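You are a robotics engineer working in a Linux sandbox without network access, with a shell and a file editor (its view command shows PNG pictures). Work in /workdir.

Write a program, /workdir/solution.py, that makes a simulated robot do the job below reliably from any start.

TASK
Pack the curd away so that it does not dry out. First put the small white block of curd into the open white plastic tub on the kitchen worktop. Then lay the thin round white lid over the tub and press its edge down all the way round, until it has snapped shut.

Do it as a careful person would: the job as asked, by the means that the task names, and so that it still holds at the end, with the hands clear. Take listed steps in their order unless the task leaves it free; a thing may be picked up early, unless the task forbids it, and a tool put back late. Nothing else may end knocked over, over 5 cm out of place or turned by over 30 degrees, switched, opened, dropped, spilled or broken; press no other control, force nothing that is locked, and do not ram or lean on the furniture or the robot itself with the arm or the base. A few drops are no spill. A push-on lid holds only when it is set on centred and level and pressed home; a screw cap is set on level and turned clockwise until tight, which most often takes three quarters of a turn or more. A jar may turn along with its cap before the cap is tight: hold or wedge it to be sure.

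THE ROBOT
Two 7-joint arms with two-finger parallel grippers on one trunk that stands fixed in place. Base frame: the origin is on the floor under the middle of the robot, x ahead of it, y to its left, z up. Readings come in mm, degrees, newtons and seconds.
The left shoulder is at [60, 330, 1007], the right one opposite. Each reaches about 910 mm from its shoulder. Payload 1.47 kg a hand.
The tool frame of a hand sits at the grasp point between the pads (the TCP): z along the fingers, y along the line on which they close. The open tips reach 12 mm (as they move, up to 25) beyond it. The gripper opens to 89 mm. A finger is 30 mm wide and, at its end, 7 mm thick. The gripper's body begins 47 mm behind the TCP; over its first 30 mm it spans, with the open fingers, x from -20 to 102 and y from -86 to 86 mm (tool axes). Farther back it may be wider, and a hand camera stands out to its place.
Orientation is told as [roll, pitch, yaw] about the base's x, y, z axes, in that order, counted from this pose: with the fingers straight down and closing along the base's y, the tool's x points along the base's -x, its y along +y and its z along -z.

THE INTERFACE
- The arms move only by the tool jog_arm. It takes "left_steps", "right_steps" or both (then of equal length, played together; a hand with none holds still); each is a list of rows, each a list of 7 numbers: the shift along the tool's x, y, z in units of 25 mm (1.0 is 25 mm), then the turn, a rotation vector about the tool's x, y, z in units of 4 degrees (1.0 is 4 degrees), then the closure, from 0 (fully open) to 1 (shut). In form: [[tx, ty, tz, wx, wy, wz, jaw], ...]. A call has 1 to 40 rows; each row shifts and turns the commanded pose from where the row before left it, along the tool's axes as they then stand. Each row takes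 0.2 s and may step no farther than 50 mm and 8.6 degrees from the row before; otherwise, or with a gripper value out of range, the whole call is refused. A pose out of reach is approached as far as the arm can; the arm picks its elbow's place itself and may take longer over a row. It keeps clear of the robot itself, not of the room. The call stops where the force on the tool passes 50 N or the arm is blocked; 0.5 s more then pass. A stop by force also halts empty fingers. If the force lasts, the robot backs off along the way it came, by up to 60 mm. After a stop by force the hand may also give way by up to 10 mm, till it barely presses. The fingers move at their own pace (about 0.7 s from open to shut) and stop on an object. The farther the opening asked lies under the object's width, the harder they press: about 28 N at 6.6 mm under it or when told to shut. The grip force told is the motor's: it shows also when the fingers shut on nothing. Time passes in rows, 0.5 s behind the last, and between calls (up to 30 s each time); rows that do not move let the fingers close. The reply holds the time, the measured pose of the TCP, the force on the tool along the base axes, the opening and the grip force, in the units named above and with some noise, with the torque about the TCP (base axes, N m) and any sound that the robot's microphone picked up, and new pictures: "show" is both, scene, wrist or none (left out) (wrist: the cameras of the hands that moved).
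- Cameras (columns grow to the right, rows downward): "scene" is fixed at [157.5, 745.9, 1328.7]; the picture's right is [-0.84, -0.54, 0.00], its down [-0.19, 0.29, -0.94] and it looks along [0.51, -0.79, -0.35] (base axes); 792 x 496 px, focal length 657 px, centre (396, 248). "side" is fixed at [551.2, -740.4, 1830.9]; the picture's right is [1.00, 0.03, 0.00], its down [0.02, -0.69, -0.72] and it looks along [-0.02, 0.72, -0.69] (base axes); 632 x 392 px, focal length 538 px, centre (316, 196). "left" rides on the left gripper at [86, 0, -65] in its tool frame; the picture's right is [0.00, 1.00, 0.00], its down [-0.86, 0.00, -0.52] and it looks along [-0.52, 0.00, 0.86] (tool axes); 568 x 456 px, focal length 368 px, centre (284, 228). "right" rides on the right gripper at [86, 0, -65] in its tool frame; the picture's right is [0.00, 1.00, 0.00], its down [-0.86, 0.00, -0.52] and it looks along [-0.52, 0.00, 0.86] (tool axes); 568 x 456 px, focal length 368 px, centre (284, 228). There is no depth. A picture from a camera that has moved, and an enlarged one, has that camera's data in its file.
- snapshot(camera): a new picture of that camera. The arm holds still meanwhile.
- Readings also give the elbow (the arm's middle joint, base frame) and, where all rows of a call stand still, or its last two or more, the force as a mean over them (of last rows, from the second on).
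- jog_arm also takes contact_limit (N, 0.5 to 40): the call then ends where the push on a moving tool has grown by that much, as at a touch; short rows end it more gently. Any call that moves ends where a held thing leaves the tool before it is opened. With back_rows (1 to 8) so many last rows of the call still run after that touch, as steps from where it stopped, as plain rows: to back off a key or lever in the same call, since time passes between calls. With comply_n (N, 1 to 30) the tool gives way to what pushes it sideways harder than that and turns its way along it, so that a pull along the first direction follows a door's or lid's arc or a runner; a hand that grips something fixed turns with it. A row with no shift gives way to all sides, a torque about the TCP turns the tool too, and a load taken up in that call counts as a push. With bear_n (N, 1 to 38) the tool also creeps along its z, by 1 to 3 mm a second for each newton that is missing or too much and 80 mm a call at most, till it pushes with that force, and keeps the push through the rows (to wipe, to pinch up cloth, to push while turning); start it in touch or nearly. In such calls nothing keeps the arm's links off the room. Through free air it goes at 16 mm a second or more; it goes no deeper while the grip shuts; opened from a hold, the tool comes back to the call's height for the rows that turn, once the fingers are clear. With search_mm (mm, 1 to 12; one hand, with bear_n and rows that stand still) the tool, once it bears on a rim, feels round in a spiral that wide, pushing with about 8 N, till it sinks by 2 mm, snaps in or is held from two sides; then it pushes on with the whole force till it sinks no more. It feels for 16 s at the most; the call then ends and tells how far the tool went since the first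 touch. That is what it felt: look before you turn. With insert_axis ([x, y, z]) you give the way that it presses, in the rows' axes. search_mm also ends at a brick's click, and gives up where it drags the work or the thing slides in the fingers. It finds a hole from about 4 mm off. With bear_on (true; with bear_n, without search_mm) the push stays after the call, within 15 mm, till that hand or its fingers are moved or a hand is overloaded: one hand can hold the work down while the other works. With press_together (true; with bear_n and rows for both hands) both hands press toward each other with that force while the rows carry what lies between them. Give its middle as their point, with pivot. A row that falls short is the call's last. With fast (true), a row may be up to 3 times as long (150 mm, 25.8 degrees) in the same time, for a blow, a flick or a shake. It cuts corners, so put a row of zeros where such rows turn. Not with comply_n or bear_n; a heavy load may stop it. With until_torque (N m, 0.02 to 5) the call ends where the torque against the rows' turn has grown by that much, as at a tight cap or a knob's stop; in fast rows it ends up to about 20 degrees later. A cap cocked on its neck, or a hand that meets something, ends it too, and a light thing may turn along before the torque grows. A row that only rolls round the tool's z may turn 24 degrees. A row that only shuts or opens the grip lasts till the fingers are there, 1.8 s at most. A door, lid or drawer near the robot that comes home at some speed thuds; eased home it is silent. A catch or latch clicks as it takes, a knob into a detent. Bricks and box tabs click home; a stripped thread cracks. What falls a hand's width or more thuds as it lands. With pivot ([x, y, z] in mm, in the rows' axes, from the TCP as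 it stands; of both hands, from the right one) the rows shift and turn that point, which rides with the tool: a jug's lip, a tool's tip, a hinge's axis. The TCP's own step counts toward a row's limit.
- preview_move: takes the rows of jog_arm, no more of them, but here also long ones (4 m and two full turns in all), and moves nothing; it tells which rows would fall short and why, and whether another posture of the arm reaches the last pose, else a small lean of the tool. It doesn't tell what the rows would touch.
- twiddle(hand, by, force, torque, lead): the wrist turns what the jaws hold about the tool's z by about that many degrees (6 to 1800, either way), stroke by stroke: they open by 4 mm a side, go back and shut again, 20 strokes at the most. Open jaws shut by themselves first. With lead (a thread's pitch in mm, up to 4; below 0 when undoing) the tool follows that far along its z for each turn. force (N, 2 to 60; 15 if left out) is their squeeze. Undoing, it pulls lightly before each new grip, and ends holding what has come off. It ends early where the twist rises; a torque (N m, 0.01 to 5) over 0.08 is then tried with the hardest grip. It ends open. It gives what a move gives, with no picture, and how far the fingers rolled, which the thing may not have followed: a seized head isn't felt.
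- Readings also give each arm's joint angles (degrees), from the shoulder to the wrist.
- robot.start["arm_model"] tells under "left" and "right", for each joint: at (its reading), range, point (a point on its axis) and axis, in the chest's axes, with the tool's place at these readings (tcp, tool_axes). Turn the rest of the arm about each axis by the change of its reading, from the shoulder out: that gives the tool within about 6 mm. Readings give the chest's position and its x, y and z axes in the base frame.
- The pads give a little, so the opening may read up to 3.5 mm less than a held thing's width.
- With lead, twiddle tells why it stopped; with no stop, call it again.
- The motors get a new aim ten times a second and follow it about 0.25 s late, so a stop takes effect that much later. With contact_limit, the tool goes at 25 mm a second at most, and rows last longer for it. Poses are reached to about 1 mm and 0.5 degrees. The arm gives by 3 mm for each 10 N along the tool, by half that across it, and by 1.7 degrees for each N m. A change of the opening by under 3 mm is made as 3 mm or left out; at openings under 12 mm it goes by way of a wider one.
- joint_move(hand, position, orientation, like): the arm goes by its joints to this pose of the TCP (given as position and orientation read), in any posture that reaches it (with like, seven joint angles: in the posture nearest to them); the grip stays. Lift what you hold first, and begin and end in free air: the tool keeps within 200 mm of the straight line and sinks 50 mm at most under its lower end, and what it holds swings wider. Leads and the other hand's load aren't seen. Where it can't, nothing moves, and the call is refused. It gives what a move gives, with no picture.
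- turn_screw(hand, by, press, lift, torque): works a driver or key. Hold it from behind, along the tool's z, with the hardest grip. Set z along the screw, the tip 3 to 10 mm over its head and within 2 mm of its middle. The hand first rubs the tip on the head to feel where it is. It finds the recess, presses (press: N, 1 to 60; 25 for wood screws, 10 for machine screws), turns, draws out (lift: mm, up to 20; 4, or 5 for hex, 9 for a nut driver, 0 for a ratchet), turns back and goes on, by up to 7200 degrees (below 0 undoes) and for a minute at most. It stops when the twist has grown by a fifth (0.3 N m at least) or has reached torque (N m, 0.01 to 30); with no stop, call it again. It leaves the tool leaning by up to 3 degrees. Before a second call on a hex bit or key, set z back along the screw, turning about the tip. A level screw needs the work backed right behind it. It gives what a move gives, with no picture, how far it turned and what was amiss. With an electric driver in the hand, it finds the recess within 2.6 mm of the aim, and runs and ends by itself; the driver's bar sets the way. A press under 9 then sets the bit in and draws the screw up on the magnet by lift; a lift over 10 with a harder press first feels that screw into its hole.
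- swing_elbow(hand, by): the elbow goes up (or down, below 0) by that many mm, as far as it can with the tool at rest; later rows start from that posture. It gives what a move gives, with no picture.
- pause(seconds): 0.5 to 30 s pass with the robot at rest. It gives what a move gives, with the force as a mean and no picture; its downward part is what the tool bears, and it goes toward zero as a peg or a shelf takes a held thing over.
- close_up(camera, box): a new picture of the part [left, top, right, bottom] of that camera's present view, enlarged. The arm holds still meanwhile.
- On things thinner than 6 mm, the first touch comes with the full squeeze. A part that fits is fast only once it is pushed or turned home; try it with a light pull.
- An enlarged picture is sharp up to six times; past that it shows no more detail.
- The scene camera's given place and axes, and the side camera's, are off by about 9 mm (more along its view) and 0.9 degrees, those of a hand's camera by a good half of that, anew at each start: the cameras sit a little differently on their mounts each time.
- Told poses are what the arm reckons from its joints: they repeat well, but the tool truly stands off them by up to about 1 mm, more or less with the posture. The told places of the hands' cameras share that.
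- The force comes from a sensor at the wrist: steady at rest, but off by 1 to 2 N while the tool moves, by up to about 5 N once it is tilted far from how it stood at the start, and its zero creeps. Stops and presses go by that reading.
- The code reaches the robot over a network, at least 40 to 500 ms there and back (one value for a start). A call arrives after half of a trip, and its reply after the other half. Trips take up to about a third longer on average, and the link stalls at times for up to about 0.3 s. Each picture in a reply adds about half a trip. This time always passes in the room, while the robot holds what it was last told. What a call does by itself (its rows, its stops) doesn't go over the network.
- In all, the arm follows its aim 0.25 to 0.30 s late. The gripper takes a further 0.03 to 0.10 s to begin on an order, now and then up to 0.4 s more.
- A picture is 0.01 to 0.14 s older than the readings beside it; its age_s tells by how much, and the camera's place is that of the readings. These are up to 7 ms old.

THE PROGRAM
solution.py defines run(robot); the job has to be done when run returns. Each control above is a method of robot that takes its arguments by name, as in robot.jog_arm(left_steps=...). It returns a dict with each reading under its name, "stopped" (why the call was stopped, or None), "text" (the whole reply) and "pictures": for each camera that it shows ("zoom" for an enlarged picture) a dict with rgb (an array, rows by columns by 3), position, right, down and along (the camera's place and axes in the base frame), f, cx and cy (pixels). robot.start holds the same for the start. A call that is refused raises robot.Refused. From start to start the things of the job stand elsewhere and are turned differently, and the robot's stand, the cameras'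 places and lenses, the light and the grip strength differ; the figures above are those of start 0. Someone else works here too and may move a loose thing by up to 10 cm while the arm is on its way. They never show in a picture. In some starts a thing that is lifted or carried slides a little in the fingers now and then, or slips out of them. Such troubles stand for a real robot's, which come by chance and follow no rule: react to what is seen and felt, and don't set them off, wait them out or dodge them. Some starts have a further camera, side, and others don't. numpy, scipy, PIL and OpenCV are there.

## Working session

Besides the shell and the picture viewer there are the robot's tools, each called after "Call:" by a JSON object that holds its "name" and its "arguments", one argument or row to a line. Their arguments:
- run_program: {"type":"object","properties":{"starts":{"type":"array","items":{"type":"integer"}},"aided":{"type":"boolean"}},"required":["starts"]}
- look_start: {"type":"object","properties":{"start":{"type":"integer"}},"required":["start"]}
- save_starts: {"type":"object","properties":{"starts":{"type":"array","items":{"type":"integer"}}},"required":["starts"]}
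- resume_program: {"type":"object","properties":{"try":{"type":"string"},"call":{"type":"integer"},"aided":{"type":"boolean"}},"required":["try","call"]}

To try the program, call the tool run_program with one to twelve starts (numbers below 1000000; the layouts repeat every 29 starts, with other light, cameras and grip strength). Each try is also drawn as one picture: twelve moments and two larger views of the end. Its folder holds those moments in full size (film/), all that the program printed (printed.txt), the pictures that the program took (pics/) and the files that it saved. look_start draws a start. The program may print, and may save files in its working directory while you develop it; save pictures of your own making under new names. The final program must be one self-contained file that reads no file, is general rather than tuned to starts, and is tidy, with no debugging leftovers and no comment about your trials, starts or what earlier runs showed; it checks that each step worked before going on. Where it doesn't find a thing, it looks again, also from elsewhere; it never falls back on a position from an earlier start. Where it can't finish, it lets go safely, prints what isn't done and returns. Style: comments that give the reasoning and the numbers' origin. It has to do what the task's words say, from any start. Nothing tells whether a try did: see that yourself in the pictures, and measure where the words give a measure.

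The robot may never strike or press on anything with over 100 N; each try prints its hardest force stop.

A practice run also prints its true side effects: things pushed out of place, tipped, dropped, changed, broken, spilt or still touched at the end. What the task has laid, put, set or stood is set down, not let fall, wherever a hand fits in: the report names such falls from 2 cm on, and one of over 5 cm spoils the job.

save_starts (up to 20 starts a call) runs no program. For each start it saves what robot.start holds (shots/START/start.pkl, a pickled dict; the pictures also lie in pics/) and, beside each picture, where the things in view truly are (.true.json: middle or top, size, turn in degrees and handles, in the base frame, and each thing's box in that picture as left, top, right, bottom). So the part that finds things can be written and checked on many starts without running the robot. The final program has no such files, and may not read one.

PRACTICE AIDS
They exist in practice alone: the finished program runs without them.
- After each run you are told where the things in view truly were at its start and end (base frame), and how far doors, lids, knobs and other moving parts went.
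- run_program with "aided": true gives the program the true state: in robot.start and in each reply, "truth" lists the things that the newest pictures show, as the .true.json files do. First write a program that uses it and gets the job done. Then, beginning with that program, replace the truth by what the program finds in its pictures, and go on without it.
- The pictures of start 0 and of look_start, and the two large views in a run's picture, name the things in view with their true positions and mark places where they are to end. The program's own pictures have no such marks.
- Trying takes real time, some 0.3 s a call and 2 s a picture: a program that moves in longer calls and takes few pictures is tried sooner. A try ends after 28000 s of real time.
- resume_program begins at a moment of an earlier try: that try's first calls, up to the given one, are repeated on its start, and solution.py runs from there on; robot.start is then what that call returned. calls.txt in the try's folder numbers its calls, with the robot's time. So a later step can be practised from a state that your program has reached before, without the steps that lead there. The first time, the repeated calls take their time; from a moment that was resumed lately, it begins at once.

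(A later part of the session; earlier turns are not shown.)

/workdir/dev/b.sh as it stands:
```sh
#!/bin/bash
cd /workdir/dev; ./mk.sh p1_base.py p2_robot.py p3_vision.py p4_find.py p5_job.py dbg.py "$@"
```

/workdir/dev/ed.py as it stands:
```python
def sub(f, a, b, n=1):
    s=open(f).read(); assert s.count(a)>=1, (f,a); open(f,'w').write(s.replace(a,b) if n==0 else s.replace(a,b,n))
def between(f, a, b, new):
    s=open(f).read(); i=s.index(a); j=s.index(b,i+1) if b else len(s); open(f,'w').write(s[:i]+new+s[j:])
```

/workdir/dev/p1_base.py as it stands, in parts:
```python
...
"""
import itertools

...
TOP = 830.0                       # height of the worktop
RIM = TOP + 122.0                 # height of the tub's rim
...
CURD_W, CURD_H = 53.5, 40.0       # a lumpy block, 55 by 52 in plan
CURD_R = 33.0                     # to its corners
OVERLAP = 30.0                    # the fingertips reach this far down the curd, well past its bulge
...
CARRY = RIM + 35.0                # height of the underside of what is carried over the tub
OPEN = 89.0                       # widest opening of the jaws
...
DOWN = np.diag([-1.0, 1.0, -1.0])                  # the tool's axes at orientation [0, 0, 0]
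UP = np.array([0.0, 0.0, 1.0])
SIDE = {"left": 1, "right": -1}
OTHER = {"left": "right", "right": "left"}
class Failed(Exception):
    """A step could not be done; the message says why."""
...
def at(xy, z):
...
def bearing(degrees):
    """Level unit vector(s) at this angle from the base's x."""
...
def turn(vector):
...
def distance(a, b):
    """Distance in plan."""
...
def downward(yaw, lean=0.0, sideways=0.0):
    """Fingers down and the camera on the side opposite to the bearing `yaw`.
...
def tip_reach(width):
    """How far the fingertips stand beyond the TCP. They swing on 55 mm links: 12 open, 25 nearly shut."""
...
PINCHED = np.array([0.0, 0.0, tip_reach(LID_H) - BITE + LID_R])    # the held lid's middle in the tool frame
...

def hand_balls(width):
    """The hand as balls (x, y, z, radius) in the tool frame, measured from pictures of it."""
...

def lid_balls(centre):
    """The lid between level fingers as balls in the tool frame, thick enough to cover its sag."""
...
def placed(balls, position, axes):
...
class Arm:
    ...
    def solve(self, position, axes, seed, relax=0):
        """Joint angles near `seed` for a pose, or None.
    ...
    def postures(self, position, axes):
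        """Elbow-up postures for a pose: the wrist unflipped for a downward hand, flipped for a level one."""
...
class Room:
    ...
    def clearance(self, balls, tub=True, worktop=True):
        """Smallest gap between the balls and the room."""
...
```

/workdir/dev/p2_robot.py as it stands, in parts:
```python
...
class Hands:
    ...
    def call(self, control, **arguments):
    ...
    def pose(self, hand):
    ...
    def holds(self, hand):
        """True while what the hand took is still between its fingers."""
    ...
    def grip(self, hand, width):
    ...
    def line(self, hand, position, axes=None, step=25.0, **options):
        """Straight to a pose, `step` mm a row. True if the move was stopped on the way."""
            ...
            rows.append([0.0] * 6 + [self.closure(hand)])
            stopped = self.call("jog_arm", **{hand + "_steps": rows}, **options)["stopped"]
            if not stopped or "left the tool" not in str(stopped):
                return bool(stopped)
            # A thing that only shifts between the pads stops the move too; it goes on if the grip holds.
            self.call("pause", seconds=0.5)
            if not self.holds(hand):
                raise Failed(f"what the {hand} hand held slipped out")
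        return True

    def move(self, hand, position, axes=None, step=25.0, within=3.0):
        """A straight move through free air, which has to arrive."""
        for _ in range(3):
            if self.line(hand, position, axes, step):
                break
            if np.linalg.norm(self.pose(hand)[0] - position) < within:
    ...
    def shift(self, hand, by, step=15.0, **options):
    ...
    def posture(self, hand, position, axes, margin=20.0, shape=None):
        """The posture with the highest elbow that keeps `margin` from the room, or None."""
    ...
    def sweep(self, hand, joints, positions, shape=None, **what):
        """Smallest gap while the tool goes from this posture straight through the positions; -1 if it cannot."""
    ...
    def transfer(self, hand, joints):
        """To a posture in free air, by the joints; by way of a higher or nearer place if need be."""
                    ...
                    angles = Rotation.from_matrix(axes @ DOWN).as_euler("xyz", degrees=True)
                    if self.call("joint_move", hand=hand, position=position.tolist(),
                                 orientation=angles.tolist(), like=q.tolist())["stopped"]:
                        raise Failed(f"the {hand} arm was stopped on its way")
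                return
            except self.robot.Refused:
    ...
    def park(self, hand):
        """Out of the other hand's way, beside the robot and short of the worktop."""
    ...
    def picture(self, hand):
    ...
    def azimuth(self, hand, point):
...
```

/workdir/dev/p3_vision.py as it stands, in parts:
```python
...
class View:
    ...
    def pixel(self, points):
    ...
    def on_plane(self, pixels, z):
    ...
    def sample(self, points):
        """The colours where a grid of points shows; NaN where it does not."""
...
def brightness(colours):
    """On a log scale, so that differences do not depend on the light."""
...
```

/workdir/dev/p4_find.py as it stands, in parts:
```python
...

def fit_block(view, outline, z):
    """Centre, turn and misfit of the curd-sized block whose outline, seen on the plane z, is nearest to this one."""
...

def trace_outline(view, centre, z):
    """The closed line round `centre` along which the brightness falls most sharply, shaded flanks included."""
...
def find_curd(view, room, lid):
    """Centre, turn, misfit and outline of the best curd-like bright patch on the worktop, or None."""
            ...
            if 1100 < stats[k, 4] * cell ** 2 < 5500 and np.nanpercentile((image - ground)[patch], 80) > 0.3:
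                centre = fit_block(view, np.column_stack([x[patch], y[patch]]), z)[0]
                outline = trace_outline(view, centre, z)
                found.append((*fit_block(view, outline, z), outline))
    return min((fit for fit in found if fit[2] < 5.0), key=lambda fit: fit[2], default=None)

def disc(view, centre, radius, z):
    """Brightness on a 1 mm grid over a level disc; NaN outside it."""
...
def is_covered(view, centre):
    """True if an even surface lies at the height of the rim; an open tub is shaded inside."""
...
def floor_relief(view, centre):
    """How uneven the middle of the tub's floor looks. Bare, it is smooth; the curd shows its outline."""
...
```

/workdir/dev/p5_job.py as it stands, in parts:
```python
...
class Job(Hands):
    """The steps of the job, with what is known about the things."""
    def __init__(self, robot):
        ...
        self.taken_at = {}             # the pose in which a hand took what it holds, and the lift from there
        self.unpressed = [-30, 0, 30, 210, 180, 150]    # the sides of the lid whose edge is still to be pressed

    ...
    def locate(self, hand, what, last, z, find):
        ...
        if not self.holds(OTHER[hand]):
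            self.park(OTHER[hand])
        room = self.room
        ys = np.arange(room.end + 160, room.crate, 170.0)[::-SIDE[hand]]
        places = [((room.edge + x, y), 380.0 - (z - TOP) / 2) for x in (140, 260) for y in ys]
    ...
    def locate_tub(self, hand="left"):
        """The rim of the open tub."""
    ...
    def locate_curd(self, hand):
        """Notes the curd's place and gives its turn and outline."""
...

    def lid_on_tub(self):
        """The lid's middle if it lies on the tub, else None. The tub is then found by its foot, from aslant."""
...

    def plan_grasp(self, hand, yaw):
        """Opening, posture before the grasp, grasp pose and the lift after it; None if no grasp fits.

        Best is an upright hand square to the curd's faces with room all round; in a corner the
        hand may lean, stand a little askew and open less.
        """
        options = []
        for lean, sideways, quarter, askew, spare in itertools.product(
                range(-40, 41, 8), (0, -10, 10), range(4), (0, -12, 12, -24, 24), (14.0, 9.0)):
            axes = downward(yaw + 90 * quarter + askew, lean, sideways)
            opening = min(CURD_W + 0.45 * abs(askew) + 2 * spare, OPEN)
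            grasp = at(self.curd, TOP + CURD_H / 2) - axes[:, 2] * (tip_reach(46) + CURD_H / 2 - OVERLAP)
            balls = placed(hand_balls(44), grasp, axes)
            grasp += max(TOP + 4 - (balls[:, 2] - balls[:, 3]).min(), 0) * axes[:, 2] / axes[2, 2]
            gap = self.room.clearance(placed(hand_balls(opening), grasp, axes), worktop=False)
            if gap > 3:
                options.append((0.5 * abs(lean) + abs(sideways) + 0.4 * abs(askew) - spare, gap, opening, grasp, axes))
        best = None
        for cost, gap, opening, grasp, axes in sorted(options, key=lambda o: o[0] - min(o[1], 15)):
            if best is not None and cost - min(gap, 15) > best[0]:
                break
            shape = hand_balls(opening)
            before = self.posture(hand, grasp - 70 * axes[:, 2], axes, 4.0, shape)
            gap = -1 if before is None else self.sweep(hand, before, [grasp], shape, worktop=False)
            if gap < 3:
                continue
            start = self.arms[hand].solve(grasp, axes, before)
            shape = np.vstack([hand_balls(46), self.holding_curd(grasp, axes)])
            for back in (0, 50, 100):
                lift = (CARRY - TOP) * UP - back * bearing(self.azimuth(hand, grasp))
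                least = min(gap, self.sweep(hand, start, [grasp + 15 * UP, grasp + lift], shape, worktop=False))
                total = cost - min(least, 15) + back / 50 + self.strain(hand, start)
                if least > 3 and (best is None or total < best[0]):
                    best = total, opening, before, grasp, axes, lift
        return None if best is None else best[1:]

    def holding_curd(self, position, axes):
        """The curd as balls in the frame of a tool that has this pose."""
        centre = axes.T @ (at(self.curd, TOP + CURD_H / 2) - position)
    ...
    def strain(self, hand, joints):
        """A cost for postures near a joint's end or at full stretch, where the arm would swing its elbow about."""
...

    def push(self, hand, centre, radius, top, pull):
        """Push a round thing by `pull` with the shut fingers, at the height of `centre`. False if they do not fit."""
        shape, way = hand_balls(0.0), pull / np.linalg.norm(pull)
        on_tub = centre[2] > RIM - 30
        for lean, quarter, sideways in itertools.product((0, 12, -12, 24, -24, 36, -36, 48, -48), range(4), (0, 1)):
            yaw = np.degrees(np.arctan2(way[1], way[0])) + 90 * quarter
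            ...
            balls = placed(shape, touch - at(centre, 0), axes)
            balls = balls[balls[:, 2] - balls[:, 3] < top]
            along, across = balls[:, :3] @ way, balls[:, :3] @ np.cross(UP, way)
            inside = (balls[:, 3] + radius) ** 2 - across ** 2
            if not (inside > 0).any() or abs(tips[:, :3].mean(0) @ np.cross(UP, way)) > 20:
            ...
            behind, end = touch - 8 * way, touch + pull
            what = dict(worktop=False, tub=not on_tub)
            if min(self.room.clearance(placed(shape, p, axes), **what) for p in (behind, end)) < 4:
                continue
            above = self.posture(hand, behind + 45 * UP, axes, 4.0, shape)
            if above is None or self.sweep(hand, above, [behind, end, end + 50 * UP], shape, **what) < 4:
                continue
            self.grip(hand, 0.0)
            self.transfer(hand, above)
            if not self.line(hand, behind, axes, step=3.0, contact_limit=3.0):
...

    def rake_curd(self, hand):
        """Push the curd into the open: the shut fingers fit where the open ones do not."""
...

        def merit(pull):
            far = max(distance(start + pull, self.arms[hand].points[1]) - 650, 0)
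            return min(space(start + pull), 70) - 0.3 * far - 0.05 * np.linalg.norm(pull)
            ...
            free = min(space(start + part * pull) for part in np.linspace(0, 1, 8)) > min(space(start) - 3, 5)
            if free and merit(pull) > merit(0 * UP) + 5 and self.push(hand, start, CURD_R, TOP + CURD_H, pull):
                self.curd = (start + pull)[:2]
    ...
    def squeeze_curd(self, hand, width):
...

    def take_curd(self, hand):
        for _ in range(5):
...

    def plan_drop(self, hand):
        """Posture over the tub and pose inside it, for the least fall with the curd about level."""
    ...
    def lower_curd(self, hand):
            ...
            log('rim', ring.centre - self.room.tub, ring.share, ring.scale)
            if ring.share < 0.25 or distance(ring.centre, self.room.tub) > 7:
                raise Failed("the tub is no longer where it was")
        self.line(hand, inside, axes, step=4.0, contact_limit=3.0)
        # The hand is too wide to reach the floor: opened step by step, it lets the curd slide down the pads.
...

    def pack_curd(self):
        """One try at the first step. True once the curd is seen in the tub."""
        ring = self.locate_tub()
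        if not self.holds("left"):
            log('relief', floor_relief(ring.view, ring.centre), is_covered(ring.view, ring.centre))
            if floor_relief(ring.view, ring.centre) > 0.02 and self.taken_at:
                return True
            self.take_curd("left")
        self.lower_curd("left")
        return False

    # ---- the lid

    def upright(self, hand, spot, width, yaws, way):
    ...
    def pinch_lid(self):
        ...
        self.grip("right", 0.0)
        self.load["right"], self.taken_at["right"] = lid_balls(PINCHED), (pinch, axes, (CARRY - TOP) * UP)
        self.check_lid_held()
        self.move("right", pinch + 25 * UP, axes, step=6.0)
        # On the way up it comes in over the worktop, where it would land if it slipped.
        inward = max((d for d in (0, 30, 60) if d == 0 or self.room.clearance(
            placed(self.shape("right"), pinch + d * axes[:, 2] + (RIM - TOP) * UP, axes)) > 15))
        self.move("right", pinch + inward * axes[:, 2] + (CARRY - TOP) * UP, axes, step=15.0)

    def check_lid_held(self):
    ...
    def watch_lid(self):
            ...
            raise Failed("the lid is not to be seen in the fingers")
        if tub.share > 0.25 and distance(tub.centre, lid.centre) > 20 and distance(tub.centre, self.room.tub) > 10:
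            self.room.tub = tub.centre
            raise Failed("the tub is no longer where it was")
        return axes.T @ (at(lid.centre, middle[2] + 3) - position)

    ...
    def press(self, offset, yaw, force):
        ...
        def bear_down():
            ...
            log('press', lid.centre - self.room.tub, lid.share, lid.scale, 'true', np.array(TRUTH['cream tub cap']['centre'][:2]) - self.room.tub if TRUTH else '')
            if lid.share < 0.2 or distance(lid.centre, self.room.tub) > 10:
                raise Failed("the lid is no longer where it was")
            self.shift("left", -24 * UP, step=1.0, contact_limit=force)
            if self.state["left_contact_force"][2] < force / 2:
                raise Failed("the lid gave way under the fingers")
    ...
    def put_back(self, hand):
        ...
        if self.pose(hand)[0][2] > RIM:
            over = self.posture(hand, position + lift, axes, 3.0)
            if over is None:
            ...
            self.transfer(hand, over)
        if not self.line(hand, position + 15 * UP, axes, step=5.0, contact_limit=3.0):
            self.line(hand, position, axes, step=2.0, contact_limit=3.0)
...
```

View /workdir/runs/030_start1/film.png

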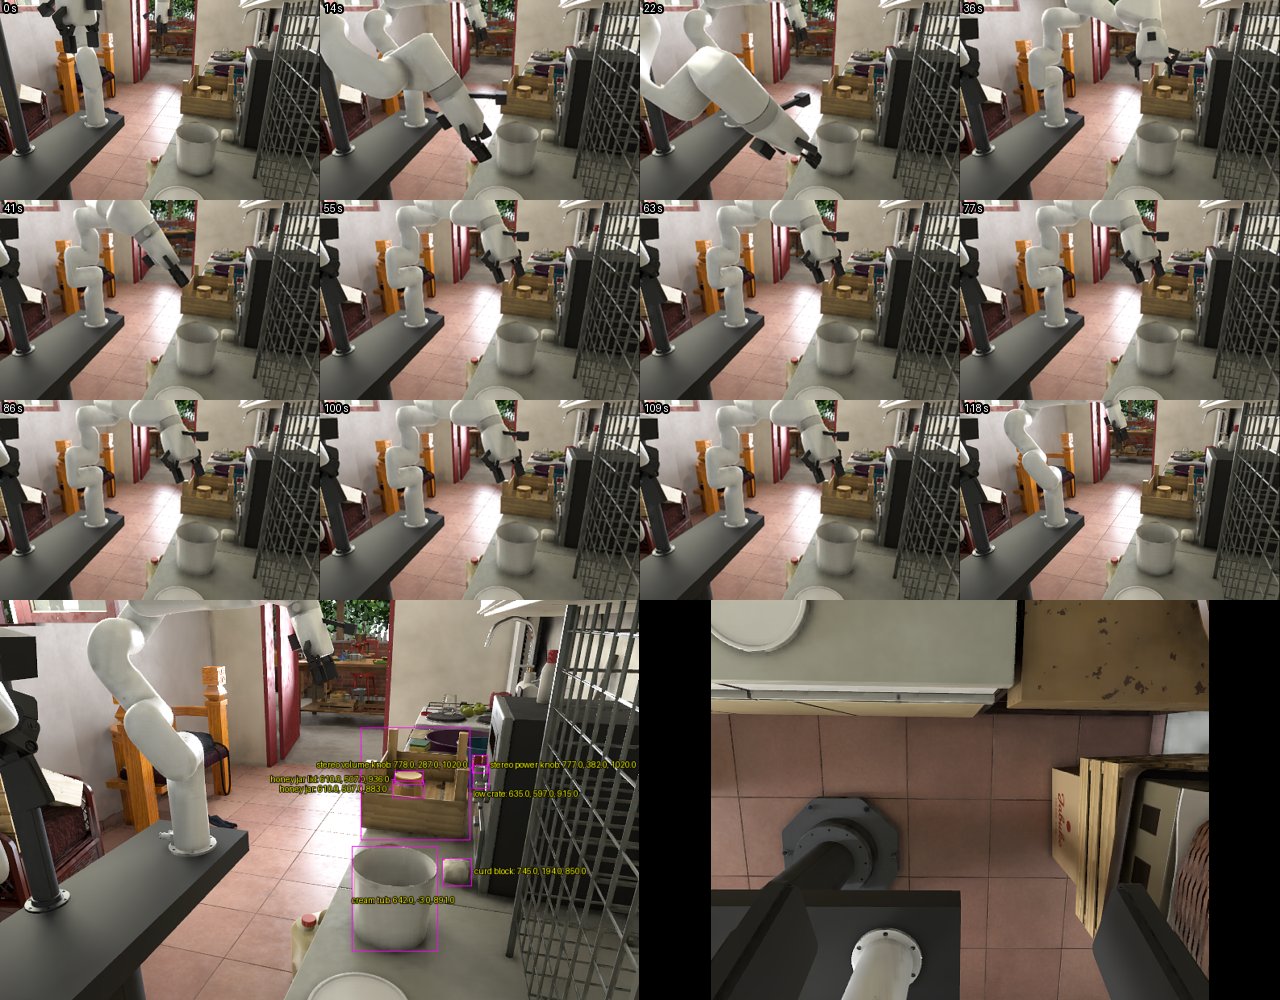

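```bash
cd /workdir/dev; cat > t18.py <<'EOF'
from tl import *
from PIL import Image
ims=[]
for n in (1,5,9):
    V=load('030_start%d'%n); v=V[-1]
    print(n,v['who'],np.round(v['room'][:3]),v['room'][3],v['curd'],v['lid'],v['truth']['curd block']['centre'],v['mount'])
    ims.append(v['picture']['rgb'])
    print(find_curd(vw(v),rm(v),v['lid']) and find_curd(vw(v),rm(v),v['lid'])[:3], v['pose'][0], Rotation.from_matrix(v['pose'][1]@DOWN).as_euler('xyz',degrees=True))
Image.fromarray(np.hstack(ims)).save('/tmp/a.png')
EOF
python3 t18.py
```

```text
1 locate>look>picture [ 525.  386. -516.] [643.03  -4.5 ] [746.18 193.05] [ 628.39 -196.97] [745.0, 194.0, 850.0] [-1.91  0.32 -1.67 -0.08 -0.06  0.08]
(array([746.05, 192.72]), 3.0, 1.6795300068417798) [ 708.4  202.5 1099.1] [  0.3  31.1 168.6]
5 pack_curd>take_curd>picture [ 524.  382. -516.] [573.86  25.06] [819.05  84.28] [ 628.37 -195.86] [820.0, 85.0, 850.0] [-2.01 -1.99  4.63  0.16 -0.09 -0.02]
None [793.2  73.3 907.2] [-10.6 -23.7  49.3]
9 locate>look>picture [ 524.  332. -464.] [601.77  77.79] [789.32  42.59] [ 631.7  -154.39] [791.0, 43.0, 850.0] [ 1.46  2.02 -8.47 -0.01  0.1  -0.01]
(array([789.6 ,  42.55]), 12.0, 1.542146123897134) [ 725.3   42.3 1022.3] [   0.3   39.2 -179.7]
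```

View /tmp/a.png

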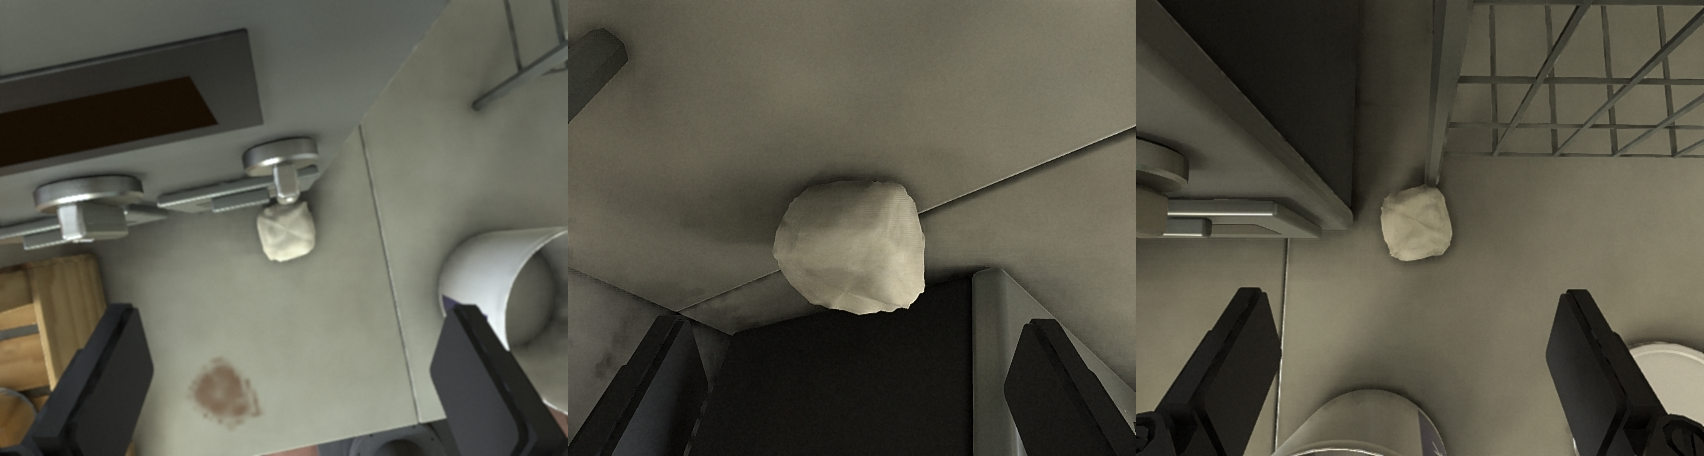

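```bash
cd /workdir/dev; cat > t19.py <<'EOF'
from tl import *
log=print
for n in (1,9):
    V=load('030_start%d'%n); v=V[-1]
    j=Job(Fake(n)); j.room=rm(v); j.curd=v['curd']; j.lid=v['lid']
    yaw=find_curd(vw(v),rm(v),v['lid'])[1]
    hand='left'
    res=[]
    for lean, sideways, quarter, askew, spare in itertools.product(range(-48, 49, 8), (0, -10, 10), range(4), (0, -12, 12, -24, 24), (14.0, 9.0)):
        axes = downward(yaw + 90 * quarter + askew, lean, sideways)
        opening = min(CURD_W + 0.45 * abs(askew) + 2 * spare, OPEN)
        grasp = at(j.curd, TOP + CURD_H / 2) - axes[:, 2] * (tip_reach(46) + CURD_H / 2 - OVERLAP)
        balls = placed(hand_balls(44), grasp, axes)
        grasp += max(TOP + 4 - (balls[:, 2] - balls[:, 3]).min(), 0) * axes[:, 2] / axes[2, 2]
        gap = j.room.clearance(placed(hand_balls(opening), grasp, axes), worktop=False)
        if gap>0: res.append((gap,lean,sideways,quarter,askew,spare,opening,grasp,axes))
    res.sort(key=lambda r:-r[0]); print(n,len(res))
    for gap,lean,sideways,quarter,askew,spare,opening,grasp,axes in res[:40:3]:
        shape=hand_balls(opening)
        ps=j.arms[hand].postures(grasp-70*axes[:,2],axes)
        out=[]
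        for q in ps:
            g0=j.gap(hand,q,shape); g1=j.sweep(hand,q,[grasp],shape,worktop=False)
            st=j.arms[hand].solve(grasp,axes,q)
            sh=np.vstack([hand_balls(46), j.holding_curd(grasp, axes)])
            g2=[round(j.sweep(hand,st,[grasp+15*UP,grasp+(CARRY-TOP)*UP-b*bearing(j.azimuth(hand,grasp))],sh,worktop=False),1) for b in (0,50,100)] if st is not None else None
            out.append((round(g0,1),round(g1,1),g2))
        print(round(gap,1),lean,sideways,quarter,askew,spare,out)
    print('curd clearance', j.room.clearance(j.holding_curd(np.zeros(3),np.eye(3)),worktop=False))
EOF
python3 t19.py
```

```text
1 122
32.3 48 10 0 0 14.0 [(17.1, 18.7, [-13.9, -4.0, -4.0]), (17.2, 18.6, [-14.1, -4.1, -4.1])]
28.6 48 10 0 0 9.0 [(20.9, 22.8, [-13.9, -4.0, -4.0]), (21.0, 22.7, [-14.1, -4.1, -4.1])]
26.8 48 10 0 -12 14.0 [(46.3, 27.2, [-15.2, -5.2, -5.2]), (46.3, 26.8, [-14.8, -4.9, -4.9])]
25.4 48 -10 0 -12 14.0 [(33.8, 25.7, [-14.7, -4.9, -4.9]), (50.2, 25.4, [-15.2, -5.1, -5.1])]
24.0 48 0 0 -12 9.0 [(50.9, 24.4, [-14.8, -5.2, -5.2]), (50.9, 24.4, [-15.4, -5.1, -5.1])]
21.8 48 10 0 12 9.0 [(-4.1, 3.5, [-15.4, -5.5, -5.5])]
18.6 40 10 0 0 14.0 [(17.8, 18.9, [-14.0, -4.1, -4.1]), (17.9, 18.6, [-14.1, -4.1, -4.1])]
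16.6 48 0 0 24 14.0 [(-0.9, 4.8, [-16.5, -6.7, -6.7])]
15.8 48 0 0 -24 14.0 [(51.0, 15.8, [-16.5, -6.5, -6.5]), (4.8, -2.2, [-16.0, -6.5, -6.5])]
15.2 48 0 0 -24 9.0 [(51.0, 15.2, [-16.5, -6.5, -6.5]), (4.8, -2.2, [-16.0, -6.5, -6.5])]
14.2 32 10 0 0 9.0 [(25.1, 14.5, [-14.0, -4.1, -4.1]), (25.2, 14.6, [-14.0, -4.2, -4.2])]
13.9 48 -10 0 24 9.0 [(18.6, 14.2, [-16.3, -6.5, -6.5])]
13.1 32 -10 0 0 14.0 [(49.3, 13.4, [-14.0, -4.2, -4.2]), (49.4, 13.1, [-14.5, -4.2, -4.2])]
12.5 40 -10 0 -12 9.0 [(31.8, 12.5, [-14.7, -4.8, -4.8]), (51.7, 13.0, [-14.8, -4.9, -4.9])]
curd clearance 1.8037399422697504
9 9
11.4 48 10 0 12 14.0 [(0.1, -6.4, [-5.5, -6.0, -20.1])]
2.2 24 10 0 0 9.0 [(2.6, -1.0, None)]
1.4 48 10 0 24 14.0 [(11.6, 1.1, None)]
curd clearance -3.3173704504116586
```

```bash
cd /workdir/dev; grep -l plan_grasp t*.py; for f in $(grep -l plan_grasp t*.py | grep -v t19 | tail -1); do cat $f; done; ls ../shots | wc -l; ls ../shots/9 ../shots/9/pics; nproc
```

```text
t14.py
t15.py
exec(open('/workdir/dev/tl.py').read())
rng=np.random.default_rng(0); j=Job(Fake(5)); bad=[];n=0;T=[]
while n<120:
    e=rng.choice([525,575]); seam=rng.choice([0,100,150,200]); crate=seam+rng.uniform(170,295)
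    j.room=Room(e,crate,seam); j.room.tub=np.array([e+rng.uniform(55,200),seam+rng.uniform(-130,30)])
    j.curd=np.array([e+rng.uniform(30,310),rng.uniform(-60,crate)])
    if j.room.clearance(np.array([[*j.curd,850,33]]),worktop=False)<15: continue
    n+=1; t=time.time(); yaw=rng.uniform(0,90)
    try: j.plan_grasp('left',yaw)
    except Failed as ex: print('e+%.0f y %.0f'%(j.curd[0]-e,j.curd[1]),e,'crate-%.0f stereo%+.0f rack%+.0f tub %.0f'%(crate-j.curd[1],j.curd[1]-j.room.stereo,j.curd[1]-seam+113,distance(j.curd,j.room.tub)),round(yaw),round(time.time()-t,1))
    T.append(time.time()-t)
print(np.mean(T),max(T))
29
../shots/9:
pics
start.pkl

../shots/9/pics:
000_left.json
000_left.png
000_left.true.json
000_right.json
000_right.png
000_right.true.json
000_scene.json
000_scene.png
000_scene.true.json
000_side.json
000_side.png
000_side.true.json
2
```

```bash
cd /workdir/dev; cat > /tmp/p.py <<'EOF'
import sys; sys.path.insert(0,'/workdir/dev')
from ed import *
f='/workdir/dev/p5_job.py'
between(f,'    def plan_grasp','    def holding_curd','''    def plan_grasp(self, hand, yaw):
        """Opening, posture before the grasp, grasp pose and the two legs of the lift; None if no grasp fits.

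        Best is an upright hand square to the curd's faces with room all round; in a corner the
        hand may lean, stand a little askew or off the middle, and open less.
        """
        options = [(0.5 * abs(lean) + abs(sideways) + 0.4 * abs(askew) + 1.5 * abs(aside) - spare,
                    yaw + 90 * quarter + askew, lean, sideways, aside, CURD_W + 0.45 * abs(askew) + 2 * spare)
                   for lean, sideways, quarter, askew, aside, spare in itertools.product(
                       range(-48, 49, 8), (0, -10, 10), range(4), (0, -12, 12, -24, 24), (0, -10, 10), (14, 9))]
        best, shut = None, hand_balls(44)
        for cost, heading, lean, sideways, aside, opening in sorted(options):
            if best is not None and cost - 15 > best[0]:
                break
            axes, opening = downward(heading, lean, sideways), min(opening, OPEN)
            grasp = (at(self.curd, TOP + CURD_H / 2) + aside * bearing(heading)
                     - axes[:, 2] * (tip_reach(46) + CURD_H / 2 - OVERLAP))
            balls = placed(shut, grasp, axes)
            grasp += max(TOP + 4 - (balls[:, 2] - balls[:, 3]).min(), 0) * axes[:, 2] / axes[2, 2]
            shape = hand_balls(opening)
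            gap = self.room.clearance(placed(shape, grasp, axes), worktop=False)
            if gap < 3 or best is not None and cost - min(gap, 15) > best[0]:
                continue
            before = self.posture(hand, grasp - 70 * axes[:, 2], axes, 4.0, shape)
            gap = -1 if before is None else self.sweep(hand, before, [grasp], shape, worktop=False)
            start = None if gap < 3 else self.arms[hand].solve(grasp, axes, before)
            if start is None:
                continue
            shape = np.vstack([shut, self.holding_curd(grasp, axes)])
            for out, back in ((0, 0), (0, 50), (30, 30), (30, 80)):    # out from under the furniture, then up
                lift = [grasp + [-out, 0, 15], grasp + [-back, 0, CARRY - TOP]]
                least = min(gap, self.sweep(hand, start, lift, shape, worktop=False))
                total = cost - min(least, 15) + (out + back) / 50 + self.strain(hand, start)
                if least > 3 and (best is None or total < best[0]):
                    best = total, opening, before, grasp, axes, lift
        return None if best is None else best[1:]

''')
between(f,'    def take_curd','    def plan_drop','''    def take_curd(self):
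        """Take the curd with the left hand, or with the right where only that one fits. Gives the hand."""
        for _ in range(5):
            yaw, outline = self.locate_curd("left")
            plans = ((hand, self.plan_grasp(hand, yaw)) for hand in SIDE)
            hand, plan = next((pair for pair in plans if pair[1] is not None), (None, None))
            if plan is not None:
                break
            self.rake_curd()
        else:
            raise Failed("the curd does not come out into the open")
        opening, before, grasp, axes, lift = plan
        self.park(OTHER[hand])
        self.grip(hand, opening)
        self.transfer(hand, before)
        self.move(hand, grasp - 48 * axes[:, 2], axes)
        if not curd_is_at(self.picture(hand), self.curd):    # a last look, the fingertips just above it
            raise Failed("the curd is no longer where it was")
        if self.line(hand, grasp, axes, step=3.0, contact_limit=3.0):
            raise Failed("the fingers met something beside the curd")
        self.squeeze_curd(hand, np.ptp(outline @ axes[:2, 1]))
        self.load[hand], self.taken_at[hand] = self.holding_curd(*self.pose(hand)), (grasp, axes, lift)
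        self.move(hand, lift[0], step=5.0)
        self.move(hand, lift[1], step=15.0)
        return hand

''')
between(f,'    def pack_curd','    # ---- the lid','''    def pack_curd(self):
        """One try at the first step. True once the curd is seen in the tub."""
        hand = next((hand for hand in SIDE if self.holds(hand)), None)
        ring = self.locate_tub(hand or "left")
        if hand is None:
            log('relief', floor_relief(ring.view, ring.centre), is_covered(ring.view, ring.centre))
            if floor_relief(ring.view, ring.centre) > 0.02 and self.taken_at:
                return True
            hand = self.take_curd()
        self.lower_curd(hand)
        return False

''')
sub(f,'def rake_curd(self, hand):','def rake_curd(self):')
sub(f,'''        def merit(pull):
            far = max(distance(start + pull, self.arms[hand].points[1]) - 650, 0)''','''        def merit(pull):
            far = max(distance(start + pull, self.arms["left"].points[1]) - 650, 0)''')
sub(f,'''            if free and merit(pull) > merit(0 * UP) + 5 and self.push(hand, start, CURD_R, TOP + CURD_H, pull):''',
'''            if free and merit(pull) > merit(0 * UP) + 5 and any(self.push(hand, start, pull) for hand in SIDE):''')
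sub(f,'''    def push(self, hand, centre, radius, top, pull):
        """Push a round thing by `pull` with the shut fingers, at the height of `centre`. False if they do not fit."""
        shape, way = hand_balls(0.0), pull / np.linalg.norm(pull)
        on_tub = centre[2] > RIM - 30
''','''    def push(self, hand, centre, pull):
        """Push the curd by `pull` with the shut fingers, at the height of `centre`. False if they do not fit."""
        shape, way = hand_balls(0.0), pull / np.linalg.norm(pull)
''')
sub(f,'balls[:, 3] < top]','balls[:, 3] < TOP + CURD_H]')
sub(f,'(balls[:, 3] + radius) ** 2','(balls[:, 3] + CURD_R) ** 2')
sub(f,'''            what = dict(worktop=False, tub=not on_tub)
''','')
sub(f,'**what) for p in (behind, end))','worktop=False) for p in (behind, end))')
sub(f,'end + 50 * UP], shape, **what) < 4:','end + 50 * UP], shape, worktop=False) < 4:')
sub(f,'''            self.grip(hand, 0.0)
            self.transfer(hand, above)''','''            self.park(OTHER[hand])
            self.grip(hand, 0.0)
            self.transfer(hand, above)''')
sub(f,'''            self.shift("left", -24 * UP, step=1.0, contact_limit=force)
            if self.state["left_contact_force"][2] < force / 2:''','''            met = self.shift("left", -24 * UP, step=1.0, contact_limit=force)
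            if not met and self.state["left_contact_force"][2] < force / 2:''')
sub(f,'''        self.load["right"], self.taken_at["right"] = lid_balls(PINCHED), (pinch, axes, (CARRY - TOP) * UP)
        self.check_lid_held()
        self.move("right", pinch + 25 * UP, axes, step=6.0)
''','''        self.load["right"] = lid_balls(PINCHED)
''')
sub(f,'''        self.move("right", pinch + inward * axes[:, 2] + (CARRY - TOP) * UP, axes, step=15.0)
''','''        lift = [pinch + 25 * UP, pinch + inward * axes[:, 2] + (CARRY - TOP) * UP]
        self.taken_at["right"] = pinch, axes, lift
        self.check_lid_held()
        self.move("right", lift[0], axes, step=6.0)
        self.move("right", lift[1], axes, step=15.0)
''')
sub(f,'over = self.posture(hand, position + lift, axes, 3.0)','over = self.posture(hand, lift[1], axes, 3.0)')
sub(f,'if not self.line(hand, position + 15 * UP, axes, step=5.0','if not self.line(hand, lift[0], axes, step=5.0')
f='/workdir/dev/p4_find.py'
sub(f,'def disc(view','''def curd_is_at(view, centre):
    """True if a bright thing of the curd's shape shows within 8 mm of this place."""
    z = TOP + CURD_H / 2
    outline = trace_outline(view, centre, z)
    middle, _, misfit = fit_block(view, outline, z)
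    inner, outer = (brightness(view.sample(np.insert(middle + k * (outline - middle), 2, z, 1)[None]))
                    for k in (0.6, 1.15))
    log('curd_is_at', middle - centre, misfit, np.nanmedian(inner - outer))
    return distance(middle, centre) < 8 and misfit < 5.0 and np.nanmedian(inner - outer) > 0.15


def disc(view''')
f='/workdir/dev/p2_robot.py'
sub(f,'''            stopped = self.call("jog_arm", **{hand + "_steps": rows}, **options)["stopped"]
            if not stopped or "left the tool" not in str(stopped):
                return bool(stopped)
            # A thing that only shifts between the pads stops the move too; it goes on if the grip holds.
            self.call("pause", seconds=0.5)
            if not self.holds(hand):
                raise Failed(f"what the {hand} hand held slipped out")
        return True
''','''            stopped = self.call("jog_arm", **{hand + "_steps": rows}, **options)["stopped"]
            if not self.load_shifted(hand, stopped):
                return bool(stopped)
        return True

    def load_shifted(self, hand, stopped):
        """True if a move was stopped only because the load shifted between the pads, so that it may go on."""
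        if "left the tool" not in str(stopped):
            return False
        self.call("pause", seconds=0.5)
        if not self.holds(hand):
            raise Failed(f"what the {hand} hand held slipped out")
        return True
''')
sub(f,'''                    if self.call("joint_move", hand=hand, position=position.tolist(),
                                 orientation=angles.tolist(), like=q.tolist())["stopped"]:
                        raise Failed(f"the {hand} arm was stopped on its way")
''','''                    stopped = self.call("joint_move", hand=hand, position=position.tolist(),
                                        orientation=angles.tolist(), like=q.tolist())["stopped"]
                    if self.load_shifted(hand, stopped):
                        return self.transfer(hand, joints)
                    if stopped:
                        raise Failed(f"the {hand} arm was stopped on its way")
''')
f='/workdir/dev/p1_base.py'
sub(f,'def hand_balls(width)','@functools.lru_cache(maxsize=64)\ndef hand_balls(width)')
sub(f,'import itertools','import functools\nimport itertools')
EOF
python3 /tmp/p.py; ./b.sh
cat > t20.py <<'EOF'
from tl import *
import tl
tl.log=lambda *a: print('   ',*a)
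for n in (1,5,9):
    V=load('030_start%d'%n); v=V[-1]
    j=Job(Fake(n)); j.room=rm(v); j.curd=v['curd']; j.lid=v['lid']
    for hand in SIDE:
        t=time.time(); p=j.plan_grasp(hand,v['truth']['curd block']['yaw']%90)
        print(n,hand,round(time.time()-t,1), p and (p[0],p[1],p[2]-at(j.curd,850),p[3][:,2],p[3][:,1],p[4]-p[2]))
for d in glob.glob('/workdir/runs/0[23]*'):
    for v in load(d.split('/')[-1]):
        if 'take_curd>picture' in v['who'] and 'curd block' in v['truth'] and 'shape' in v:
            print(d[-12:],np.array(v['truth']['curd block']['centre'][:2])-v['curd'],[curd_is_at(vw(v),v['curd']+o) for o in ([0,0],[20,0],[-40,40])])
            if 'start5' in d: break
EOF
python3 t20.py
```

```text
1 left 0.1 (81.5, array([   9.47,   25.35,    4.21,   98.46,  -14.19,   33.73, -154.8 ]), array([-5.36, -0.19, 12.05]), array([ 0.41,  0.01, -0.91]), array([-0.03,  1.  ,  0.  ]), array([[-30.,   0.,  15.],
       [-30.,   0., 157.]]))
1 right 0.5 (81.5, array([  52.45,   51.47,  -10.46,   64.4 ,  -43.67,   36.9 , -104.31]), array([-27.59,  -0.96,  24.85]), array([ 0.74,  0.03, -0.67]), array([-0.03,  1.  ,  0.  ]), array([[-30.,   0.,  15.],
       [-30.,   0., 157.]]))
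5 left 0.6 (89.0, array([  26.42,   54.28,   -4.26,   49.52,  -17.46,   59.04, -103.61]), array([-6.5 , -2.59, 14.41]), array([ 0.41,  0.16, -0.9 ]), array([-0.67,  0.72, -0.17]), array([[  0.,   0.,  15.],
       [-50.,   0., 157.]]))
5 right 1.3 None
9 left 0.6 (86.9, array([  36.99,   60.99,   -7.85,   39.04,  -26.35,   71.73, -118.57]), array([-16.5 , -10.14,  14.49]), array([ 0.42,  0.35, -0.84]), array([-0.4 ,  0.9 ,  0.17]), array([[-30.,   0.,  15.],
       [-80.,   0., 157.]]))
9 right 0.6 (76.9, array([  10.5 ,   53.45,   32.26,   58.27,  -33.92,   51.55, -161.95]), array([-14.04,  -6.25,  12.05]), array([ 0.37,  0.17, -0.91]), array([-0.41,  0.91,  0.  ]), array([[-30.,   0.,  15.],
       [-30.,   0., 157.]]))
    curd_is_at [-2.41  0.69] 2.057247579454201 0.54790616
    curd_is_at [-19.31   0.73] 3.180571180353284 0.5281811
    curd_is_at [-6.74 -2.95] 4.156205785613125 0.060019255
s/027_start0 [-1.32  1.19] [np.True_, False, np.False_]
    curd_is_at [-2.43  1.16] 2.031800150708355 0.552372
    curd_is_at [-20.91   1.17] 2.484181543021449 0.5270653
    curd_is_at [-5.24 -2.3 ] 4.807049172100363 0.051166296
s/027_start0 [-1.78  0.72] [np.True_, False, np.False_]
    curd_is_at [-1.08  0.71] 2.0444209282618777 0.531116
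    curd_is_at [-20.02   1.03] 2.2181950928472545 0.5426378
    curd_is_at [-1.48 -5.31] 7.303252122953759 0.0054843426
s/027_start6 [2.14 1.14] [np.True_, False, False]
    curd_is_at [-7.53 -7.87] 5.9211998460723265 0.48416424
    curd_is_at [-20.48  -3.4 ] 6.376994942765804 0.53204703
    curd_is_at [-13.79 -17.98] 7.488458161300568 -0.06362629
s/030_start5 [0.76 0.15] [False, False, False]
    curd_is_at [-0.44 -0.02] 1.9919746180676987 0.63291097
    curd_is_at [-19.57  -0.36] 2.7046354638305248 0.6325064
    curd_is_at [ 1.45 -9.81] 3.176838676647579 -0.20546341
/027_start12 [ 1.19 -0.54] [np.True_, False, False]
    curd_is_at [-4.86 -3.2 ] 5.524196091148786 -0.050604343
    curd_is_at [-7.41  0.66] 7.132345565444691 -0.0126369
    curd_is_at [-10.51 -10.19] 1.9532073540600732 0.4582758
s/020_start6 [-48.13  30.7 ] [False, False, False]
    curd_is_at [-0.6   1.97] 2.0997876800671906 0.46221042
    curd_is_at [-16.97   1.88] 3.595026078445121 0.39410257
    curd_is_at [-0.24  3.86] 3.106764371641245 -0.017179966
s/020_start6 [2.37 0.54] [np.True_, False, np.False_]
    curd_is_at [-1.63  2.89] 2.621220238913596 0.45079565
    curd_is_at [-18.36   5.45] 3.5787968624195905 0.4351058
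    curd_is_at [0.83 7.07] 5.376603530547379 -0.05470562
s/020_start6 [2.37 0.54] [np.True_, False, False]
    curd_is_at [-0.67  1.36] 2.3926590284761957 0.45757842
    curd_is_at [-17.09   1.82] 3.485571175859623 0.40153193
    curd_is_at [2.37 4.73] 2.720468144713457 -0.01617527
s/020_start6 [1.87 0.18] [np.True_, False, np.False_]
    curd_is_at [-1.69  2.21] 2.650805976052348 0.45871258
    curd_is_at [-17.05   4.86] 3.241709939012936 0.42681956
    curd_is_at [3.46 1.95] 5.524728716534634 0.00047302246
s/020_start6 [1.87 0.18] [np.True_, False, False]
    curd_is_at [ 0.32 -0.99] 2.470818210755221 0.3233595
    curd_is_at [-13.92  -0.91] 3.502564658960735 0.1655519
    curd_is_at [7.49 1.71] 5.0048353225758015 -0.27685785
s/020_start6 [ 2.19 -0.17] [np.True_, False, False]
    curd_is_at [-0.1  -1.57] 2.5185363590818715 0.12033725
    curd_is_at [-11.24  -3.9 ] 5.1291330898586756 0.01707077
    curd_is_at [ -6.6  -15.99] 5.609808228208539 -0.1395421
s/020_start6 [ 2.19 -0.17] [np.False_, False, False]
    curd_is_at [-2.57  1.32] 1.9705328406638893 0.56303644
    curd_is_at [-21.     1.32] 2.55802121347335 0.5348766
    curd_is_at [-4.76 -0.7 ] 3.6251759624332056 0.06991482
s/030_start0 [-1.5   1.43] [np.True_, False, np.False_]
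```

```bash
cd /workdir/dev; cat > /tmp/p.py <<'EOF'
import sys; sys.path.insert(0,'/workdir/dev')
from ed import *
f='/workdir/dev/p4_find.py'
between(f,'def fit_block','def trace_outline','''def block_reach(view, centre, yaw, ways):
    """How far a curd-sized block at this place seems to reach along each way, on the plane through its middle."""
    corners, z = np.array(list(itertools.product((-1, 1), repeat=3)), float), TOP + CURD_H / 2
    body = np.vstack([corners * [CURD_W / 2 - 4, CURD_W / 2 - 4, CURD_H / 2 - 7],
                      corners * [CURD_W / 2 - 11, CURD_W / 2 - 11, CURD_H / 2],
                      bearing(np.arange(0, 360, 90.0)) * CURD_W / 2])
    return ((view.on_plane(view.pixel(at(centre, z) + body @ turn(UP * yaw).T), z)[:, :2] - centre) @ ways.T).max(0)


def fit_block(view, outline):
    """Centre, turn and misfit of the curd-sized block whose outline is nearest to this one."""
    ways = bearing(np.arange(0, 360, 10.0))[:, :2]
    middle, fits = (outline.max(0) + outline.min(0)) / 2, []
    for yaw in range(0, 90, 3):
        gap = ((outline - middle) @ ways.T).max(0) - block_reach(view, middle, yaw, ways)
        shift = 2 * gap @ ways / len(ways)
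        rest = gap - ways @ shift
        fits.append((np.hypot(rest.std(), 0.5 * rest.mean()), yaw, middle + shift))
    misfit, yaw, centre = min(fits, key=lambda fit: fit[0])
    return centre, float(yaw), float(misfit)


''')
sub(f,'np.column_stack([x[patch], y[patch]]), z)[0]','np.column_stack([x[patch], y[patch]]))[0]')
sub(f,'fit_block(view, outline, z), outline','fit_block(view, outline), outline')
between(f,'def curd_is_at','def disc(view','''def curd_is_at(view, centre, yaw):
    """True if, nearly all round the outline that the curd would have there, it is brighter inside than outside."""
    ways = bearing(np.arange(0, 360, 10.0))
    reach = block_reach(view, centre, yaw, ways[:, :2])
    inner, outer = brightness(view.sample(at(centre, TOP + CURD_H / 2) + ways * (reach + [[-14], [6]])[..., None]))
    log('curd_is_at', np.round(np.nanpercentile(inner - outer, [10, 25, 50]), 2), np.isfinite(inner - outer).sum())
    return np.nanpercentile(inner - outer, 25) > 0.1


''')
sub('/workdir/dev/p5_job.py','curd_is_at(self.picture(hand), self.curd)','curd_is_at(self.picture(hand), self.curd, yaw)')
EOF
python3 /tmp/p.py; ./b.sh
cat > t20.py <<'EOF'
from tl import *
import tl
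tl.log=lambda *a: print(*a[1:],end=' | ')
for d in glob.glob('/workdir/runs/0[23]*'):
    for v in load(d.split('/')[-1]):
        if 'take_curd>picture' in v['who'] and 'curd block' in v['truth'] and 'shape' in v:
            print(d[-12:],np.array(v['truth']['curd block']['centre'][:2])-v['curd'],[int(curd_is_at(vw(v),v['curd']+o,v['truth']['curd block']['yaw'])) for o in ([0,0],[15,0],[0,20],[-40,40])])
            if 'start5' in d: break
EOF
python3 t20.py
```

```text
[0.34 0.44 0.49] 36 | [-0.12 -0.02  0.12] 36 | [-0.13 -0.11  0.04] 36 | [-0.48 -0.02  0.05] 36 | s/027_start0 [-1.32  1.19] [1, 0, 0, 0]
[0.36 0.42 0.49] 36 | [-0.12 -0.06  0.13] 36 | [-0.13 -0.08  0.04] 36 | [-0.48 -0.04  0.05] 36 | s/027_start0 [-1.78  0.72] [1, 0, 0, 0]
[0.3  0.36 0.43] 36 | [0.13 0.2  0.33] 36 | [-0.08 -0.03  0.09] 36 | [-0.42 -0.06 -0.01] 36 | s/027_start6 [2.14 1.14] [1, 1, 0, 0]
[0.13 0.3  0.45] 36 | [-0.16 -0.    0.4 ] 36 | [-0.61 -0.1  -0.  ] 34 | [-1.97 -0.47 -0.12] 29 | s/030_start5 [0.76 0.15] [1, 0, 0, 0]
[0.35 0.39 0.49] 36 | [-0.13 -0.07  0.19] 35 | [-0.18 -0.11  0.19] 36 | [-0.45 -0.35 -0.03] 32 | /027_start12 [ 1.19 -0.54] [1, 0, 0, 0]
[-0.35 -0.1  -0.04] 36 | [-0.1  -0.06  0.02] 36 | [-0.37 -0.06  0.01] 36 | [-0.01  0.04  0.34] 36 | s/020_start6 [-48.13  30.7 ] [0, 0, 0, 0]
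[0.32 0.35 0.4 ] 36 | [-0.36 -0.18 -0.1 ] 36 | [-0.35 -0.17  0.02] 36 | [-0.46 -0.21 -0.1 ] 35 | s/020_start6 [2.37 0.54] [1, 0, 0, 0]
[0.02 0.17 0.45] 30 | [-0.24 -0.03  0.09] 29 | [-0.37 -0.21  0.17] 33 | [-0.37 -0.21 -0.06] 24 | s/020_start6 [2.37 0.54] [1, 0, 0, 0]
[0.27 0.35 0.41] 36 | [-0.35 -0.18 -0.1 ] 36 | [-0.29 -0.16  0.  ] 36 | [-0.4  -0.17 -0.06] 36 | s/020_start6 [1.87 0.18] [1, 0, 0, 0]
[0.02 0.2  0.39] 31 | [-0.4  -0.03  0.05] 29 | [-0.37 -0.25  0.15] 33 | [-0.43 -0.24 -0.03] 21 | s/020_start6 [1.87 0.18] [1, 0, 0, 0]
[0.13 0.21 0.28] 36 | [-0.25 -0.18 -0.05] 36 | [0.04 0.09 0.24] 36 | [-0.33 -0.3  -0.21] 29 | s/020_start6 [ 2.19 -0.17] [1, 0, 0, 0]
[-0.03  0.05  0.2 ] 30 | [-0.18 -0.07  0.05] 28 | [-0.21 -0.05  0.05] 32 | [-0.56 -0.35 -0.1 ] 14 | s/020_start6 [ 2.19 -0.17] [0, 0, 0, 0]
[0.34 0.43 0.5 ] 36 | [-0.13 -0.02  0.13] 36 | [-0.14 -0.11  0.03] 36 | [-0.49 -0.02  0.05] 36 | s/030_start0 [-1.5   1.43] [1, 0, 0, 0]
```

```bash
cd /workdir/dev; cat > /tmp/p.py <<'EOF'
import sys; sys.path.insert(0,'/workdir/dev')
from ed import *
f='/workdir/dev/p5_job.py'
sub(f,'''        self.unpressed = [''','''        self.doubted = {}              # where a close look last failed to show a thing
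        self.unpressed = [''')
sub(f,'''    def lid_on_tub(self):''','''    def confirm(self, what, place, seen):
        """Fail if a close look does not show a thing, unless the look from above has found it there once more."""
        if not seen and (what not in self.doubted or distance(self.doubted[what], place) > 5):
            self.doubted[what] = place
            raise Failed(f"the {what} is no longer where it was")

    def lid_on_tub(self):''')
sub(f,'''        if not curd_is_at(self.picture(hand), self.curd, yaw):    # a last look, the fingertips just above it
            raise Failed("the curd is no longer where it was")
''','''        self.confirm("curd", self.curd, curd_is_at(self.picture(hand), self.curd, yaw))    # from just above it
''')
sub(f,'''            if ring.share < 0.25 or distance(ring.centre, self.room.tub) > 7:
                raise Failed("the tub is no longer where it was")
''','''            self.confirm("tub", self.room.tub, ring.share > 0.25 and distance(ring.centre, self.room.tub) < 7)
''')
sub(f,'''        if tub.share > 0.25 and distance(tub.centre, lid.centre) > 20 and distance(tub.centre, self.room.tub) > 10:
            self.room.tub = tub.centre
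            raise Failed("the tub is no longer where it was")
''','''        moved = tub.share > 0.25 and distance(tub.centre, lid.centre) > 20 and distance(tub.centre, self.room.tub) > 10
        self.confirm("tub", self.room.tub, not moved)
''')
sub(f,'''            if lid.share < 0.2 or distance(lid.centre, self.room.tub) > 10:
                raise Failed("the lid is no longer where it was")
''','''            self.confirm("lid", self.room.tub, lid.share > 0.2 and distance(lid.centre, self.room.tub) < 7)
''')
EOF
python3 /tmp/p.py; ./b.sh
```

```text
(no output)
```

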